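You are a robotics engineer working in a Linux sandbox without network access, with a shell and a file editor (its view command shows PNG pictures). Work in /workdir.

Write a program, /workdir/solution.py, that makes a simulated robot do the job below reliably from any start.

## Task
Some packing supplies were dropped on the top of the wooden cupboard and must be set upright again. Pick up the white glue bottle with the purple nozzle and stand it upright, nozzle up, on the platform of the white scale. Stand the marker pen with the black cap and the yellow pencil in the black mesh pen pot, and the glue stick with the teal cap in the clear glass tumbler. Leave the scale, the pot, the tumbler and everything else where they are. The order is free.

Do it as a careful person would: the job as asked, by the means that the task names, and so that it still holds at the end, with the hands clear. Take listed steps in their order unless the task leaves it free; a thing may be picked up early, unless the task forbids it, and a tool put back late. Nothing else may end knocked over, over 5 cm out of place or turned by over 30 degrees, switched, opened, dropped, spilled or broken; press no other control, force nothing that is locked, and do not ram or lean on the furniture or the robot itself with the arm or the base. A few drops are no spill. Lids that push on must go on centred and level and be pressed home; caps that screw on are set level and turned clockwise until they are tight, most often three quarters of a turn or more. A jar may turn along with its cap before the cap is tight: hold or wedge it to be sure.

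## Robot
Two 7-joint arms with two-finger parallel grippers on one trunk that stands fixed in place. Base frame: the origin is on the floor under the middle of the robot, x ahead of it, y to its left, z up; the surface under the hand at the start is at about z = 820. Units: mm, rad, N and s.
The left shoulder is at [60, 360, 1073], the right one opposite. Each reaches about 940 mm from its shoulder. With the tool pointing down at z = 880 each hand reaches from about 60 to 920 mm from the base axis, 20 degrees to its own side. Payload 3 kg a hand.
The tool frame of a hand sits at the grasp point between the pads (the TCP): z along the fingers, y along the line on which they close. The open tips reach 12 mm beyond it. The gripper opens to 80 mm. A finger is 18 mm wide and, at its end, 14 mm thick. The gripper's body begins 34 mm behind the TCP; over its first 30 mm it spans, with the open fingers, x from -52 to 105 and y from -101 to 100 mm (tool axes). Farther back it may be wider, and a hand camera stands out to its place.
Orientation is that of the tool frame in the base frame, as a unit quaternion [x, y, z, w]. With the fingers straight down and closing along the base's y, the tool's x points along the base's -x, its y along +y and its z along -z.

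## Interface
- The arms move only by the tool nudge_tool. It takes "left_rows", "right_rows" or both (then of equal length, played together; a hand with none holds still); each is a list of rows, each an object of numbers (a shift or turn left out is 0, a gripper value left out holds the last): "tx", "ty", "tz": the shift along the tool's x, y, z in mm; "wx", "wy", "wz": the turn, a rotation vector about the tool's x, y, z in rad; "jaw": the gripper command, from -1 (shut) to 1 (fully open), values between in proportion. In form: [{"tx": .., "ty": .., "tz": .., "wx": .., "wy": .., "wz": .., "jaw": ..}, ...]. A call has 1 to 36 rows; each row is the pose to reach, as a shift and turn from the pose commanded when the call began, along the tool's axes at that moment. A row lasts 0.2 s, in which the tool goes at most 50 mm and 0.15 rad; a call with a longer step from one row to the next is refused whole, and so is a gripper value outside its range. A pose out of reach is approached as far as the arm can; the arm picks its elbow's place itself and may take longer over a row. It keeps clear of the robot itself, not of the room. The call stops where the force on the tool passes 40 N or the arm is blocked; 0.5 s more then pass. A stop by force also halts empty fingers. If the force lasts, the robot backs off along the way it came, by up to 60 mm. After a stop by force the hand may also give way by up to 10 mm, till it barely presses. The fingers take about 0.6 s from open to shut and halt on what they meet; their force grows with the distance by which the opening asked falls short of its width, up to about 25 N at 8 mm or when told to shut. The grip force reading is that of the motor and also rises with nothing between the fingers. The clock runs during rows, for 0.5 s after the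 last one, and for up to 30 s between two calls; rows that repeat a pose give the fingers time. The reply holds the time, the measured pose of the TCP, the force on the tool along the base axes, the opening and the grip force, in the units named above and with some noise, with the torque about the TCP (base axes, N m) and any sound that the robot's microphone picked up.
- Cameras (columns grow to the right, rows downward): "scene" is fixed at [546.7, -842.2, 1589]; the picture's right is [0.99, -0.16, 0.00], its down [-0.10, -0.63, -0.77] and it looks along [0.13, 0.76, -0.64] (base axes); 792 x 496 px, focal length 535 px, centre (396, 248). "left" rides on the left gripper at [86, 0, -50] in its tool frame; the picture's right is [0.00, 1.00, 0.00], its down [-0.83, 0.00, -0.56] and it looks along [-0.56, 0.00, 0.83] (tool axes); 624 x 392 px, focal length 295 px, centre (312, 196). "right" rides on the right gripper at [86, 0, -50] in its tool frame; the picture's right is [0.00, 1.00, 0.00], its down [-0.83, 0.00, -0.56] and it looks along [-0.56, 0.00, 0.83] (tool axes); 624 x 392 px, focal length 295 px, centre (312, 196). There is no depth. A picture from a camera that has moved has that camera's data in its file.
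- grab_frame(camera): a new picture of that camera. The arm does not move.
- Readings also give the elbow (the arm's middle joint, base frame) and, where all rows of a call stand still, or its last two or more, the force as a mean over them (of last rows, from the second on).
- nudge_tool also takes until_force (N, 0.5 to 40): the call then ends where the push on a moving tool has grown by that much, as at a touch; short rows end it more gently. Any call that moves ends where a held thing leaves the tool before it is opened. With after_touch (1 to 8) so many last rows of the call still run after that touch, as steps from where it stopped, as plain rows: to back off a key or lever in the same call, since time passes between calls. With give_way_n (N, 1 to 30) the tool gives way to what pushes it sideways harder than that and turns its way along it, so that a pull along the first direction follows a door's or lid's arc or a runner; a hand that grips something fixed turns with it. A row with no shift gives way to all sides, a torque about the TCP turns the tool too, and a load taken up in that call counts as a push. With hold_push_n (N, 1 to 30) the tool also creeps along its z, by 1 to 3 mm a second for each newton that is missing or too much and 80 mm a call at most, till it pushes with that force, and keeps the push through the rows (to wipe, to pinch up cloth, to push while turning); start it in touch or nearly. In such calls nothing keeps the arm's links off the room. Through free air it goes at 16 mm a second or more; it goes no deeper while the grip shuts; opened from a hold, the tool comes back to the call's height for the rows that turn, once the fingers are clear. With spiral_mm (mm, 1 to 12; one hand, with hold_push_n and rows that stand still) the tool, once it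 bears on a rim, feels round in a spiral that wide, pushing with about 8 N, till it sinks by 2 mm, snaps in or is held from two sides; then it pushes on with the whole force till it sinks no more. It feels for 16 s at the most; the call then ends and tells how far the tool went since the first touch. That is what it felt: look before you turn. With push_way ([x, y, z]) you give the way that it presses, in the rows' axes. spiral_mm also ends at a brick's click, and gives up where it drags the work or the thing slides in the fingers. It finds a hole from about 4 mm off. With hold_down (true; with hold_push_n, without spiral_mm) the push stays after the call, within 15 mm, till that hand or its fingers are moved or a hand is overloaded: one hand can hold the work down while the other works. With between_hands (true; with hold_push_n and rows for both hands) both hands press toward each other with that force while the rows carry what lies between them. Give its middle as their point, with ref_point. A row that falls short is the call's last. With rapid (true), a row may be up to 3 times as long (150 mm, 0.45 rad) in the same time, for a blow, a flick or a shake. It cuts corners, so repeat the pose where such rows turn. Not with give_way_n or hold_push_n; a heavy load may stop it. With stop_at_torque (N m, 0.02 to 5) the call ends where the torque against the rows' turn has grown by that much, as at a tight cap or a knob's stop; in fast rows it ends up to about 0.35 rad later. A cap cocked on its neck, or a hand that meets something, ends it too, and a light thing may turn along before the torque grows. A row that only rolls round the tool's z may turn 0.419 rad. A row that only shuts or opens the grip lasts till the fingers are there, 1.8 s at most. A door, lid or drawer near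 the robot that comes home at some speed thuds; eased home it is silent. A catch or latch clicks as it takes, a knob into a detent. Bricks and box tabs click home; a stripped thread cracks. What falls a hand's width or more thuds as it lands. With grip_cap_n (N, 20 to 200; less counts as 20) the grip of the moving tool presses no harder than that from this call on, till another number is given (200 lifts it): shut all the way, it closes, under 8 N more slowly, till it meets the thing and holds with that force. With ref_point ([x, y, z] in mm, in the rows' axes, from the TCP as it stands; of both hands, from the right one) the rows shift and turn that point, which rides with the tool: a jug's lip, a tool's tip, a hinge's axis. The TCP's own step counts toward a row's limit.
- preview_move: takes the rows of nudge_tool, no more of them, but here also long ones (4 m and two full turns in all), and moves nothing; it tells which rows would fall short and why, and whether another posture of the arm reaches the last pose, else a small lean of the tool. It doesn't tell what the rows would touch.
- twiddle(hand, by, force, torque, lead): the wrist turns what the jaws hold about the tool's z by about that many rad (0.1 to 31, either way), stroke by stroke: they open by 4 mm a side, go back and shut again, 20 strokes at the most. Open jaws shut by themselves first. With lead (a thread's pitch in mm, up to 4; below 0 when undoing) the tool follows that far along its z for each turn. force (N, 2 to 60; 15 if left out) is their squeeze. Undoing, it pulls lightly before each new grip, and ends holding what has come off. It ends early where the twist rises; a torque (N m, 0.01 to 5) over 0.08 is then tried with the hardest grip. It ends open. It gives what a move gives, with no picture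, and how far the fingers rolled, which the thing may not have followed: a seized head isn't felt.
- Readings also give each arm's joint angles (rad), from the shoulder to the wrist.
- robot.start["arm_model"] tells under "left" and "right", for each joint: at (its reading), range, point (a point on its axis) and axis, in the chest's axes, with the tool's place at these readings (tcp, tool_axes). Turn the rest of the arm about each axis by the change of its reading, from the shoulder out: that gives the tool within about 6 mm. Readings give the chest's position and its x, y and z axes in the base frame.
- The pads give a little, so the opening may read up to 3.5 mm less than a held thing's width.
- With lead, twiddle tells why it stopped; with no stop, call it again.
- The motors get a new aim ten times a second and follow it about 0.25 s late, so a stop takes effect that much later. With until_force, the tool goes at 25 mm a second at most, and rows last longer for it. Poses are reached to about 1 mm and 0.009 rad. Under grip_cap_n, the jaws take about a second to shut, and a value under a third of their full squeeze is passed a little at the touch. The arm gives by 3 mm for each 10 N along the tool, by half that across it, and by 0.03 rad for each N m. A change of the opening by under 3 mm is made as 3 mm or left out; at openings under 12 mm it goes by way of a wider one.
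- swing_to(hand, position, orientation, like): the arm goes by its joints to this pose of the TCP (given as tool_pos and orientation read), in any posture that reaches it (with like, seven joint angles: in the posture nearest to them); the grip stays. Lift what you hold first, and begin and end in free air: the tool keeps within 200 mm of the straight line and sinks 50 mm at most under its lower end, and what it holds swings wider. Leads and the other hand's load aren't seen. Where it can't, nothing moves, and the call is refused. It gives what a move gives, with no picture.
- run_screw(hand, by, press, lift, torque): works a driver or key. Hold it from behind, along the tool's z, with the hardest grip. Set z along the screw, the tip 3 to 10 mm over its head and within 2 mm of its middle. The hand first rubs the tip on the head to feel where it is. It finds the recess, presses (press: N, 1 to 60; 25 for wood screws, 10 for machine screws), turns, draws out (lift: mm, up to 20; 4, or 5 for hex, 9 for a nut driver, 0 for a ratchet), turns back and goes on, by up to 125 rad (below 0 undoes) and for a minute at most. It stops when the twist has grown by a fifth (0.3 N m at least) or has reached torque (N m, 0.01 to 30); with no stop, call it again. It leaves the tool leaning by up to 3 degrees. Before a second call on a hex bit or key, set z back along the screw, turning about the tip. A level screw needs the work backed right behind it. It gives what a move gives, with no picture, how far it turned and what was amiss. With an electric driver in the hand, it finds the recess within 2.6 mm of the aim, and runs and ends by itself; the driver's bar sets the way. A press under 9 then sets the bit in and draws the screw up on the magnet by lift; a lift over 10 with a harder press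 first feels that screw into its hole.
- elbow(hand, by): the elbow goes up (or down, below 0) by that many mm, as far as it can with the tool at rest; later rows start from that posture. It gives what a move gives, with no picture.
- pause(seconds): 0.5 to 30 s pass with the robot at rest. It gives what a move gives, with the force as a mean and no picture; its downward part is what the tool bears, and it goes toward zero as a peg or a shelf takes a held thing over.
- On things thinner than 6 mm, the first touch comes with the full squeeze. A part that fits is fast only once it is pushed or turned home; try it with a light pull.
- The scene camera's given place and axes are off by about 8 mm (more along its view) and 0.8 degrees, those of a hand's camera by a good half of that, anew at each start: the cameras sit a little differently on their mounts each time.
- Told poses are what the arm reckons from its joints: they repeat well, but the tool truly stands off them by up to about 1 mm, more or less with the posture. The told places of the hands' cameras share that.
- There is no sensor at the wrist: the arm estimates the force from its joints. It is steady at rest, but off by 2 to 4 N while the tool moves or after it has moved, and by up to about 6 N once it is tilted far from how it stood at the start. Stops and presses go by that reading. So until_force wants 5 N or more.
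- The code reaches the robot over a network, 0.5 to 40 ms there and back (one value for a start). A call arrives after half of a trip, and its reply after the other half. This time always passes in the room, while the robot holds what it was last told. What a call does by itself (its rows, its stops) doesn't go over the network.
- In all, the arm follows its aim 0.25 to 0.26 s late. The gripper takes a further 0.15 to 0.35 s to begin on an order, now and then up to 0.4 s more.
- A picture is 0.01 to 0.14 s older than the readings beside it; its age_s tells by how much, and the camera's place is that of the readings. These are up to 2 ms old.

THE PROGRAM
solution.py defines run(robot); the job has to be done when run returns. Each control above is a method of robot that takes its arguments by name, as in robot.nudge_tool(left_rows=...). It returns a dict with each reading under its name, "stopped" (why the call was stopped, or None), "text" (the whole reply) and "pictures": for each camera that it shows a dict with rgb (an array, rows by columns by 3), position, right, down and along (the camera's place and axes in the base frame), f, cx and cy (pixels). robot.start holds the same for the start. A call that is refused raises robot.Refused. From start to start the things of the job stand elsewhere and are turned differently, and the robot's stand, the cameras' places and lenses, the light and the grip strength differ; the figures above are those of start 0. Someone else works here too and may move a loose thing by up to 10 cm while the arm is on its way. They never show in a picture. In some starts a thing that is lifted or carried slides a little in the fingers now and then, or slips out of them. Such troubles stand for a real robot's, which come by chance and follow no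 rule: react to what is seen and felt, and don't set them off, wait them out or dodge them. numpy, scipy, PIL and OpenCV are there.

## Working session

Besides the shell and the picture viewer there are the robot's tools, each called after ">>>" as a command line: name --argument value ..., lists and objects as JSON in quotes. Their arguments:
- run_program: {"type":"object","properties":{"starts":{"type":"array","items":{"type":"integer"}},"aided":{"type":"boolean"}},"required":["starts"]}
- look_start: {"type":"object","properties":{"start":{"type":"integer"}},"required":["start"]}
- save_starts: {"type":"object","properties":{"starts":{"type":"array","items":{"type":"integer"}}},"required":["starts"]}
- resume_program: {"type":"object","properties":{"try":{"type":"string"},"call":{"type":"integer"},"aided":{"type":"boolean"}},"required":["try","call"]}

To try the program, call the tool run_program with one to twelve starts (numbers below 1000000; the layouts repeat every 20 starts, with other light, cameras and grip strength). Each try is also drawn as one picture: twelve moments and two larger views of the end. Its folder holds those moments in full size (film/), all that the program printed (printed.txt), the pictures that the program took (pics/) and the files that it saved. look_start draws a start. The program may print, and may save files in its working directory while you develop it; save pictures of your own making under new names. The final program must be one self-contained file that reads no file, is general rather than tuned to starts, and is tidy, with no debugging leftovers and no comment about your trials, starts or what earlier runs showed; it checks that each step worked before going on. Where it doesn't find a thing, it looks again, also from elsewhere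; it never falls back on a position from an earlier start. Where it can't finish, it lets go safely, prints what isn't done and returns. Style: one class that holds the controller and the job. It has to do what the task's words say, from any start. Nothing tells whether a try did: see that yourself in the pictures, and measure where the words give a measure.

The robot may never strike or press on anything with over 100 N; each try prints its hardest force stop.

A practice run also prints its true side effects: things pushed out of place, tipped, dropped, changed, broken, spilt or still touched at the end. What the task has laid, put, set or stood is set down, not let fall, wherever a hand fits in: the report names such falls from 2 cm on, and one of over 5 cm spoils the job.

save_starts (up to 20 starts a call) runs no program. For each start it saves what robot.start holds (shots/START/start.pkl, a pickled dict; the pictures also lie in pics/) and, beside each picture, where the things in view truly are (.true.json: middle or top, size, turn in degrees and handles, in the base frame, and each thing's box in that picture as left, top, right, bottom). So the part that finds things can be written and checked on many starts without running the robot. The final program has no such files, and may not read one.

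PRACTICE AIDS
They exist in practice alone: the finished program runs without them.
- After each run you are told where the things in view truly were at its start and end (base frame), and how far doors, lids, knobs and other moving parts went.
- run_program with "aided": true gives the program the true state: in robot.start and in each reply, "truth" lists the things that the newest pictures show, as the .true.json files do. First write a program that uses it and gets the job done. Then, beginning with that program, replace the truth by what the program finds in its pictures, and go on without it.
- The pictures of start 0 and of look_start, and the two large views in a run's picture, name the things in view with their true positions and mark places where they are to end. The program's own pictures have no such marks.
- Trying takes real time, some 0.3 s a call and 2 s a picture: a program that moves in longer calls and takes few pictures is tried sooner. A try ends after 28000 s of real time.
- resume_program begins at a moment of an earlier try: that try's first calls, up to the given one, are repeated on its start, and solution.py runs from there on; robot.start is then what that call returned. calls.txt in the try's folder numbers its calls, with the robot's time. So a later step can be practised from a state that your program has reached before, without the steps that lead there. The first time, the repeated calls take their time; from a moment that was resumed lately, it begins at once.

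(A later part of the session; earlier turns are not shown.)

```bash
cd /workdir; ls; cmp solution.py dev/bak/sol_023.py && cmp solution.py dev/sol.py && echo same; wc -l solution.py dev/p*.py; cat dev/mk.sh
```

```text
dev
pics
runs
shots
solution.py
start0
view
same
  1879 solution.py
   644 dev/p1_vision.py
   213 dev/p1b_scene.py
   492 dev/p2_plan.py
   530 dev/p3_job.py
  3758 total
cd /workdir/dev; cat p1_vision.py p1b_scene.py $(ls p2_plan.py p3_job.py 2>/dev/null) > sol.py
```

```bash
cd /workdir/dev; cat p3_job.py
```

```text
# ---------------------------------------------------------------- the controller and the job

class Job:
    """Drives the robot through the job.

    A step that fails raises RuntimeError, and its thing is tried anew; LookupError means that a thing wasn't found."""

    def __init__(self, robot):
        self.robot, self.readings = robot, dict(robot.start)
        arms = {}
        for hand in HANDS:
            view = make_view(robot.start["pictures"][hand], hand)
            camera = np.linalg.inv(self.tool(hand)) @ frame(view.place, view.axes[:, 2], view.axes[:, 0])
            arms[hand] = make_arm(robot.start["arm_model"][hand], np.array(robot.start["chest position"]), camera)
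        self.world = Record(arms=arms, postures={hand: self.posture(hand) for hand in HANDS}, z=820.0, poses={},
                            other=None, caution=CAUTIONS[0], failed=[])
        self.mounts, self.casts, self.flat, self.votes = dict.fromkeys(HANDS, np.zeros(6)), {}, None, 0
        self.held, self.aimed, self.parked, self.last_seen, self.inspected = None, None, set(), {}, []
        self.unsure, self.alarms = set(), dict.fromkeys(HOMES.values(), 0)
        self.troubles = (RuntimeError, LookupError, ValueError, robot.Refused)

    # Readings and motion

    def call(self, control, **arguments):
        """Works a control and takes over its readings; gives why it was stopped, if it was."""
        reply = getattr(self.robot, control)(**arguments)
        self.readings.update(reply)
        self.world.postures = {hand: self.posture(hand) for hand in HANDS}
        if self.held and self.width(self.held.hand) < 0.4 * self.held.grasp.width:
            name = self.held.name
            self.last_seen[name], self.held, self.aimed = np.r_[self.held_pose()[:2, 3], self.world.z + 20], None, None
            raise RuntimeError(f"the {name} slipped out of the fingers")
        return reply["stopped"]

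    def tool(self, hand):
        axes = Rotation.from_quat(self.readings[f"{hand}_orientation"]).as_matrix()
        return frame(np.array(self.readings[f"{hand}_tool_pos"], float), axes[:, 2], axes[:, 0])

    def posture(self, hand):
        return np.array(self.readings[f"{hand}_joint angles"], float)

    def width(self, hand):
        return self.readings[f"{hand}_width"]

    def holds(self, hand):
        return self.held is not None and self.held.hand == hand

    def held_pose(self):
        return self.tool(self.held.hand) @ np.linalg.inv(self.held.grasp.pose)

    def load(self, hand):
        """The balls of a hand and of what it holds, in its tool frame."""
        balls = hand_balls(self.width(hand))
        if self.holds(hand):
            balls = np.vstack([balls, placed(np.linalg.inv(self.held.grasp.pose), thing_balls(SHAPES[self.held.name]))])
        return balls

    def body(self, hand, load):
        """The balls of an arm and of its load, in the base frame."""
        joints = forward(self.world.arms[hand], self.posture(hand)[None])[1][0]
        return np.vstack([placed(self.tool(hand), load), link_balls(joints)])

    def world_for(self, hand):
        """The world with the other arm in it."""
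        return altered(self.world, other=self.body(OTHER[hand], self.load(OTHER[hand])))

    def glide(self, ways, pace=40.0, **guard):
        """Takes tools along straight lines through the poses given for each hand, at pace mm a row."""
        stops, rows = {}, {}
        for hand, poses in ways.items():
            steps = np.linalg.inv(self.tool(hand)) @ np.reshape(poses, (-1, 4, 4))
            turns = Rotation.from_matrix(steps[:, :3, :3]).as_rotvec()
            stops[hand] = np.vstack([np.zeros(6), np.c_[steps[:, :3, 3], turns]])
        legs = np.diff(list(stops.values()), axis=1)
        counts = np.maximum(length(legs[..., :3]) / pace, length(legs[..., 3:]) / 0.12).max(0).astype(int) + 1
        for hand, way in stops.items():
            line = np.vstack([np.linspace(a, b, count + 1)[1:] for a, b, count in zip(way, way[1:], counts)])
            rows[f"{hand}_rows"] = [dict(zip(("tx", "ty", "tz", "wx", "wy", "wz"), row)) for row in line.tolist()]
        self.parked -= ways.keys()
        return self.call("nudge_tool", **rows, **guard)

    def move(self, hand, poses, pace=40.0, **guard):
        """Glides one tool through free air and checks that it got there."""
        stopped = self.glide({hand: poses}, pace, **guard)
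        if stopped or length(self.tool(hand)[:3, 3] - np.reshape(poses, (-1, 4, 4))[-1, :3, 3]) > 5:
            raise RuntimeError(f"the {hand} hand did not get there: {stopped or 'out of reach'}")

    def feel(self, hand, poses):
        """Moves one tool close by things, ready to stop at a touch."""
        self.move(hand, poses, 5, until_force=9)

    def set_jaws(self, hand, opening):
        """Opens or shuts the fingers; if they are stopped while they open, it tries once more."""
        rows = {f"{hand}_rows": [{"jaw": float(opening / 40 - 1)}] * 3}
        if self.call("nudge_tool", **rows) and self.width(hand) < opening - 3:
            self.call("nudge_tool", **rows)

    def hop(self, hand, posture):
        """Swings an arm by its joints straight to a posture."""
        pose = forward(self.world.arms[hand], posture[None])[0][0]
        self.parked.discard(hand)
        stopped = self.call("swing_to", hand=hand, position=pose[:3, 3].tolist(), like=posture.tolist(),
                            orientation=Rotation.from_matrix(pose[:3, :3]).as_quat().tolist())
        if stopped:
            raise RuntimeError(f"the {hand} arm was stopped: {stopped}")

    def swing(self, hand, goal):
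        """Takes an arm to a posture by a way that keeps clear of everything; tells whether there was one."""
        stride = np.inf
        for spread, careful in ((0.45, True), (0.8, True), (0.6, False), (0.9, False)):
            carrying = careful and self.holds(hand)
            hops = route(self.world_for(hand), hand, goal, self.load(hand), carrying, spread, stride)
            try:
                for posture in hops or ():
                    self.hop(hand, posture)
                if hops:
                    return True
            except self.robot.Refused:
                stride = max(0.7 * length(posture - self.posture(hand)), 0.8)
        return False

    def park(self, hand):
        """Takes an empty hand out of the way, unless it is there."""
        if hand not in self.parked and not self.holds(hand):
            poses = np.array([pointing(PARKING * (1, SIDE[hand], 1), spin) for spin in range(0, 360, 45)])
            postures, cost = best_postures(self.world_for(hand), hand, poses)
            cost += length(postures - self.posture(hand))
            if not any(self.swing(hand, postures[k]) for k in np.argsort(cost)[:3] if np.isfinite(cost[k])):
                raise RuntimeError(f"the {hand} arm found no way out")
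            self.parked.add(hand)

    def enter(self, hand, pose, posture):
        """Takes a tool to the pose from which a stroke begins; tells whether it was nearly there already."""
        step = np.linalg.inv(self.tool(hand)) @ pose
        near = length(step[:3, 3]) < 25 and np.trace(step[:3, :3]) > 2.9
        if near and np.abs(posture - self.posture(hand)).max() < 0.6:
            self.move(hand, pose)
            return True
        self.park(OTHER[hand])
        if not self.swing(hand, posture):
            raise RuntimeError(f"the {hand} arm found no way there")
        return False

    # Looking

    def snap(self, *hands):
        """Views from these hands' cameras, with the robot's own body marked."""
        self.call("pause", seconds=0.5)
        views, fingers = [], len(FINGER)
        for hand in hands:
            view = make_view(self.robot.grab_frame(camera=hand)["pictures"][hand], hand)
            own, other = (self.body(h, hand_balls(self.width(h))) for h in (hand, OTHER[hand]))
            parts = [balls[k:k + fingers] for balls in (own, other) for k in (0, fingers)]
            view.robot = [skin(balls) for balls in parts + list(other[2 * fingers:, None])]
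            correct(view, self.mounts[hand])
            view.clear = (~outline_mask(view, view.robot, 8 if self.casts else 25)).astype(np.uint8)
            if self.casts:
                classify(view, self.casts[hand])
            views.append(view)
        return views

    def aim(self, world, hand, places, costs, target):
        """Brings a hand's camera to look at the target from one of these places; tells whether it could."""
        postures = vantages(world, hand, places, costs, target, self.load(hand))
        return any(self.swing(hand, posture) for posture in postures)

    def look(self, wish, target):
        """Views of the target from near the wished place, by the hand of that side."""
        hand, target = "left" if wish[1] > 0 else "right", np.array(target)
        hand = OTHER[hand] if self.holds(hand) else hand
        if abs(self.tool(OTHER[hand])[1, 3] - wish[1]) < 450:
            self.park(OTHER[hand])
        world, places = self.world_for(hand), wish + np.vstack([np.zeros(3)] + [SPOKES * far for far in (50, 110, 190)])
        costs = length(places - wish) / 50 + 6 * hidden_share(world, places, target[None])
        return self.snap(hand) if self.aim(world, hand, places, costs, target) else []

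    def watch(self, option):
        """Brings the free hand's camera to see the held thing from the side, and out of the way of setting it down."""
        hand, rise = self.held.hand, option.loaded[1]
        spine = moved(option.thing, np.outer(np.linspace(-0.9, 0.9, 7), SHAPES[self.held.name].half * UP))
        way, far, tilt = combinations(np.arange(0, 360, 15), (270, 350, 450), (36, 49, 62, 75))
        sights, target = heading(way, tilt), option.thing[:3, 3] + 0.4 * rise
        places, body = target + far[:, None] * sights, self.body(hand, hand_balls(self.width(hand)))
        lowered = altered(self.world, other=body - np.r_[rise, ARM_GAP])
        costs = far / 100 + np.abs(tilt - 60) / 15 - 4 * np.abs(sights @ option.tool[:3, 1])
        costs += 10 * hidden_share(lowered, places, spine)
        swept = [body + np.r_[end - rise, 0] for end in (0 * UP, option.empty[1])] + [self.body(hand, self.load(hand))]
        self.aim(altered(self.world, other=np.vstack(swept)), OTHER[hand], places, costs, target)

    def scan(self):
        """Views of the whole top from above."""
        (_, back), (right, left), z, views = self.world.x, self.world.y, self.world.z, []
        for y, ahead in ((right + 450, 0), (right + 150, 0), (right + 750, 0), (left - 550, 300), (left - 400, 0)):
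            with suppress(*self.troubles):
                views += self.look((back - 190, y, z + 380), (back - 190, y + ahead, z + 0.4 * ahead))
        return views

    def learn_room(self, views):
        """Calibrates the cameras on these views and finds the top's height and edges."""
        self.mounts, self.world.z = calibrate(views, self.world.z)
        for view in views:
            view.clear = (~outline_mask(view, view.robot, 8)).astype(np.uint8)
        self.casts = {hand: colour_cast([view for view in views if view.hand == hand], self.world.z) for hand in HANDS}
        for view in views:
            classify(view, self.casts[view.hand])
        self.world.x, self.world.y = find_top(views, self.world.z)

    def learn_clutter(self, views, afresh=False):
        """Works out what stands on the top besides the known things, from new views and unless afresh the old ones."""
        for view in views:
            view.known = outline_mask(view, [solid(*thing) for thing in self.world.poses.items()], 3).astype(np.uint8)
        if afresh:
            self.flat, self.votes = find_flat(views, self.world.z), 0
        self.votes = self.votes + count_votes(views, self.world, self.flat)
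        held = carve(*self.votes, self.world.x[1])
        self.world.clutter = distances(held) - np.maximum(distances(~held) - CELL, 0)

    def survey(self):
        """Looks the top over, first from its front edge and then from above, and finds the things of the job."""
        views = []
        for place, *angles in SURVEY:
            self.glide({h: pointing(np.multiply(place, (1, SIDE[h], 1)), *np.multiply(angles, (SIDE[h], 1, SIDE[h])))
                        for h in HANDS})
            views += self.snap(*HANDS)
        self.learn_room(views)
        self.learn_clutter(views, afresh=True)
        views = [altered(view, tones=None) for view in views + self.scan()]
        self.learn_room(views)
        for name in SURE:
            self.locate(name, views)
        self.learn_clutter(views, afresh=True)

    def past_held(self, views):
        """These views without what the held thing hides in them."""
        return [hiding(view, [solid(self.held.name, self.held_pose())]) for view in views] if self.held else views

    def locate(self, name, views, near=None, deep=False):
        """Finds a thing in views, near a place or anywhere on the top; tells whether it did.

        With deep, it counts as found only where the views show it from different sides."""
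        if not views or deep and not shows_depth(views, near):
            return False
        x, y = (self.world.x, self.world.y) if near is None else np.add.outer(near[:2], (-115, 115))
        pose, quality = find(self.world, name, self.past_held(views), x, y)
        found = quality > SURE[name] and (not deep or shows_depth(views, pose[:3, 3]))
        if found:
            self.world.poses[name] = pose
        if found or near is None:
            self.last_seen[name] = pose[:3, 3]
        return found

    def look_for(self, name, views):
        """Finds a thing about where it was last seen: in these views, else in new ones from other sides."""
        near = self.last_seen[name]
        for offset in LOOKS:
            if self.locate(name, views, near, name in SHAPES):
                return True
            views = views[-2:] + self.look(near + offset, near)
        return self.locate(name, views, near)

    def relocate(self, name, views=()):
        """Finds a thing anew, if need be over the whole top."""
        if name in self.last_seen and self.look_for(name, list(views)):
            return
        self.world.poses.pop(name, None)
        if not self.locate(name, self.scan()) and not (name in self.last_seen and self.look_for(name, [])):
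            raise LookupError(f"the {name} is not to be seen")

    def inspect(self, place):
        """Looks at the clutter by a place from all round, unless that has been done; tells whether it did."""
        if any(length(place - other) < 80 for other in self.inspected):
            return False
        self.inspected.append(place)
        self.learn_clutter([view for offset in ROUND_LOOKS for view in self.look(place + offset, place)])
        return True

    def check_grip(self, views):
        """Finds how the held thing sits in the fingers; tells whether it showed clearly."""
        tool = self.tool(self.held.hand)
        pose, quality = fit_held(SHAPES[self.held.name], self.held_pose(), tool, views)
        if quality > 0.4:
            self.held.grasp = Record(pose=np.linalg.inv(pose) @ tool, width=self.held.grasp.width, cost=0.0)
        return quality > 0.55

    def check_home(self, name, views):
        """Tells whether a home stands where it stood, by these views; after two alarms it is taken to."""
        place = self.world.poses[name][:3, 3]
        pose, quality = find(self.world, name, self.past_held(views), *np.add.outer(place[:2], (-115, 115)))
        if length(pose[:3, 3] - place) < 12 or quality < GLIMPSED[name] or self.alarms[name] == 2:
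            return True
        self.alarms[name] += 1
        self.unsure.add(name)
        return False

    def review(self, homes):
        """Looks anew at these homes and at what belongs there."""
        for home in sorted(homes):
            self.unsure.discard(home)
            with suppress(*self.troubles):
                place = self.last_seen[home] + 50 * UP
                views = [view for offset in LOOKS[:2] for view in self.look(place + offset, place)]
                self.relocate(home, views)
                for name in HOMES:
                    if HOMES[name] == home and length(self.last_seen[name] - place) < 150:
                        self.relocate(name, views)

    # Taking and setting down

    def approach(self, name, option, trusting):
        """Brings the open fingers near a thing. Gives the option as corrected by sight, or None if it no longer fits.

        When trusting, it goes on even though the hand's own camera doesn't make the thing out."""
        hand, self.aimed = option.hand, option.tool
        self.unsure |= {other for other, pose in self.world.poses.items()
                        if other not in SHAPES and length((pose - option.tool)[:2, 3]) < 160}
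        self.set_jaws(hand, 80)
        self.enter(hand, shifted(option.tool, option.empty[1]), option.entry)
        for back in (40, 25):
            found = self.locate(name, self.snap(hand), option.thing[:3, 3]) or trusting
            fresh = corrected(self.world, name, option)
            if not found or not fresh:
                self.move(hand, shifted(option.tool, option.empty[1]))
                self.relocate(name, self.snap(hand))
                return None
            if back == 40 or fresh.opening != option.opening:
                self.set_jaws(hand, fresh.opening)
            option = fresh
            self.feel(hand, shifted(option.tool, -back * option.tool[:3, 2]))
        return option

    def take(self, name, option, trusting):
        """Picks a thing up; tells whether it was where the plan had it."""
        hand, option = option.hand, self.approach(name, option, trusting)
        if not option:
            return False
        if name == "pencil" and option.thing[2, 3] < self.world.z + 6:
            self.feel(hand, shifted(option.tool, 4 * UP))
            if self.glide({hand: shifted(option.tool, -3 * UP)}, 0.5, until_force=5):
                self.glide({hand: shifted(self.tool(hand), 1.5 * UP)})
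        else:
            self.feel(hand, option.tool)
        self.set_jaws(hand, 0)
        del self.world.poses[name]
        if not -6 < self.width(hand) - option.grasp.width < 4 or self.width(hand) < 2:
            raise RuntimeError(f"the fingers missed the {name}")
        origin = option.thing if askew(option.thing) < 3 else None
        self.held = Record(hand=hand, name=name, grasp=lifted(name, option), origin=origin)
        way = way_up(self.world_for(hand), name, option, self.load(hand))
        self.move(hand, shifted(option.tool, way), 8, until_force=14)
        return True

    def plan_put(self, home, pose):
        """How to set the held thing down: at home or not, near that pose if it can be; else on any free spot."""
        hand, name, grasp, options = self.held.hand, self.held.name, self.held.grasp, {}
        if pose is not None:
            poses, bias, rise = goal_poses(self.world, name) if home else (rolled(SHAPES[name], pose), 0.0, SETTING)
            change = length(poses[:, :3, 3] - pose[:3, 3]) / 10 + 5 * length(poses[:, :3, 0] - pose[:3, 0])
            bias += np.minimum(change, 4)
            options = options_for(self.world, hand, name, poses[None], [grasp], rise, bias, tries=40)
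        if not options:
            spare, bias = spare_poses(self.world, name)
            home, options = False, options_for(self.world, hand, name, spare, [grasp], SETTING, bias)
        if not options:
            raise RuntimeError(f"there is no way to set the {name} down")
        return home, min(options.values(), key=lambda option: option.cost)

    def line_up(self, home, pose):
        """Brings the held thing over its place, and the other hand's camera to see both.

        If its home seems to have been moved, the thing goes back to where it lay."""
        hand, name, checked = self.held.hand, self.held.name, False
        for _ in range(7):
            home, option = self.plan_put(home, pose)
            pose, self.aimed = option.thing, option.tool
            if self.enter(hand, shifted(option.tool, option.loaded[1]), option.entry) and checked:
                return home, option
            self.watch(option)
            views = self.snap(*HANDS)
            self.check_grip(views)
            checked = not home or self.check_home(HOMES[name], views)
            if not checked:
                home, pose = False, self.held.origin
        raise RuntimeError(f"the place for the {name} keeps changing")

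    def lower(self, home, option, trusting):
        """Lowers the held thing till it rests; tells whether it may be let go there.

        When trusting, a touch counts even though the thing seems to hang a little above its place."""
        hand, name, tilt = self.held.hand, self.held.name, tilt_of(option.thing[:3, 2])
        beyond = 0 if abs(tilt - 90) < 10 else 14
        touched = (self.glide({hand: shifted(option.tool, 7 * UP)}, 5, until_force=9)
                   or self.glide({hand: shifted(option.tool, -beyond * UP)}, 0.8, until_force=5))
        if self.tool(hand)[2, 3] > option.tool[2, 3] + 25:
            return False
        views = self.snap(*HANDS)
        by_touch = not self.check_grip(views) or SHAPES[name].round or trusting
        if home and HOMES[name] == "pen pot" and not self.check_home("pen pot", views):
            return False
        pose = self.held_pose()
        rests = lowest(SHAPES[name], pose) < floor_under(self.world, pose) + (25 if touched and by_touch else 9)
        true = pose[:3, 2] @ option.thing[:3, 2] > math.cos(math.radians(7 if tilt < 5 else 12))
        return rests and true and (not home or is_home(self.world, name, pose))

    def put(self, home, pose):
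        """Sets the held thing down, at its home or on a free spot, and sees where it has come to rest."""
        hand, name = self.held.hand, self.held.name
        for attempt in range(3):
            home, option = self.line_up(home, pose)
            if self.lower(home, option, attempt > 0):
                break
            pose = option.thing
            self.move(hand, shifted(option.tool, option.loaded[1]), 15)
        else:
            raise RuntimeError(f"the {name} does not come to rest")
        self.world.poses[name], self.last_seen[name], self.held = self.held_pose(), self.held_pose()[:3, 3], None
        self.set_jaws(hand, option.opening)
        self.move(hand, shifted(self.tool(hand), option.empty), 15)
        self.aimed = None
        self.relocate(name, self.snap(*HANDS))

    # The job

    def withdraw(self):
        """Takes hands that are among the things up and out."""
        for hand in HANDS:
            if self.tool(hand)[2, 3] < self.world.z + 170:
                if not self.holds(hand):
                    self.set_jaws(hand, min(self.width(hand) + 10, 80))
                way = UP if self.holds(hand) else -self.tool(hand)[:3, 2]
                self.glide({hand: shifted(self.tool(hand), 80 * way)}, 15)

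    def let_go(self):
        """Lowers the held thing over the freest spot nearby, till it touches, and lets it go."""
        hand, name, tool = self.held.hand, self.held.name, self.tool(self.held.hand)
        drop = (lowest(SHAPES[name], self.held_pose()) - self.world.z) * UP
        sides = level_grid(0, 30, (-150, 91), (-150, 151)).reshape(-1, 3)
        ways = along_way(tool, np.stack([sides, sides - drop + 12 * UP], 1))
        gap = clearance(self.world_for(hand), placed(ways, self.load(hand)), True).min(0)
        inset = self.held_pose()[0, 3] + sides[:, 0] - self.world.x[0] - SHAPES[name].half
        merit = np.minimum(np.minimum(gap, inset), 30) - 0.05 * length(sides)
        self.glide({hand: shifted(tool, sides[merit.argmax()])}, 15)
        self.glide({hand: shifted(self.tool(hand), -drop - 5 * UP)}, 15, until_force=6)
        self.last_seen[name], self.held = self.held_pose()[:3, 3], None
        self.set_jaws(hand, min(self.width(hand) + 20, 80))
        self.glide({hand: shifted(self.tool(hand), -80 * self.tool(hand)[:3, 2])}, 15)

    def back_off(self):
        """After a failed step: notes the pose it aimed at, and gets the hands clear and empty."""
        if self.aimed is not None:
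            self.world.failed.append(self.aimed)
        with suppress(*self.troubles):
            self.withdraw()
        with suppress(*self.troubles):
            if self.held:
                self.put(False, None)
        with suppress(*self.troubles):
            if self.held:
                self.let_go()
        self.aimed = None

    def plan(self, name):
        """The next move for a thing. Where room is short it looks closer, and then makes do with less margin."""
        for caution in CAUTIONS:
            self.world.caution = caution
            plan = plan_move(self.world, name)
            if (plan is None or plan.take.cost > CRAMPED) and self.inspect(self.world.poses[name][:3, 3]):
                plan = plan_move(self.world, name)
            if plan is None and self.inspect(self.world.poses[HOMES[name]][:3, 3]):
                plan = plan_move(self.world, name)
            if plan:
                return plan
        return None

    def deliver(self, name):
        """Brings a thing home, by as many moves as it takes."""
        misses = 0
        for _ in range(12):
            try:
                self.review(self.unsure)
                for needed in (HOMES[name], name):
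                    if needed not in self.world.poses:
                        self.relocate(needed)
                if is_home(self.world, name):
                    return
                plan = self.plan(name)
                if plan is None:
                    return
                misses = 0 if self.take(name, plan.take, misses > 1) else misses + 1
                if misses > 1:
                    self.world.failed.append(plan.take.tool)
                if self.held:
                    self.put(plan.home, plan.put.thing)
            except self.troubles as trouble:
                print(f"Trouble with the {name}: {trouble}.")
                self.back_off()
                if isinstance(trouble, LookupError):
                    return

    def deliver_all(self):
        """Brings all things home, a leaning bottle first, and goes round again for any that isn't seen there."""
        names = list(HOMES)
        if "glue bottle" in self.world.poses and tilt_of(self.world.poses["glue bottle"][:3, 2]) < 75:
            names.sort(key=lambda name: name != "glue bottle")
        for _ in range(3):
            for name in names:
                self.deliver(name)
            self.review(set(HOMES.values()))
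            if all(is_home(self.world, name) for name in names):
                return

    def run(self):
        """Does the job, takes the hands clear and tells what isn't done."""
        try:
            self.survey()
        except self.troubles as trouble:
            print(f"The cupboard could not be surveyed: {trouble}.")
        else:
            self.deliver_all()
            for hand in HANDS:
                with suppress(*self.troubles):
                    self.park(hand)
        for name, home in HOMES.items():
            if not is_home(self.world, name):
                print(f"Not done: the {name} is not in its place at the {home}.")


def run(robot):
    Job(robot).run()
```

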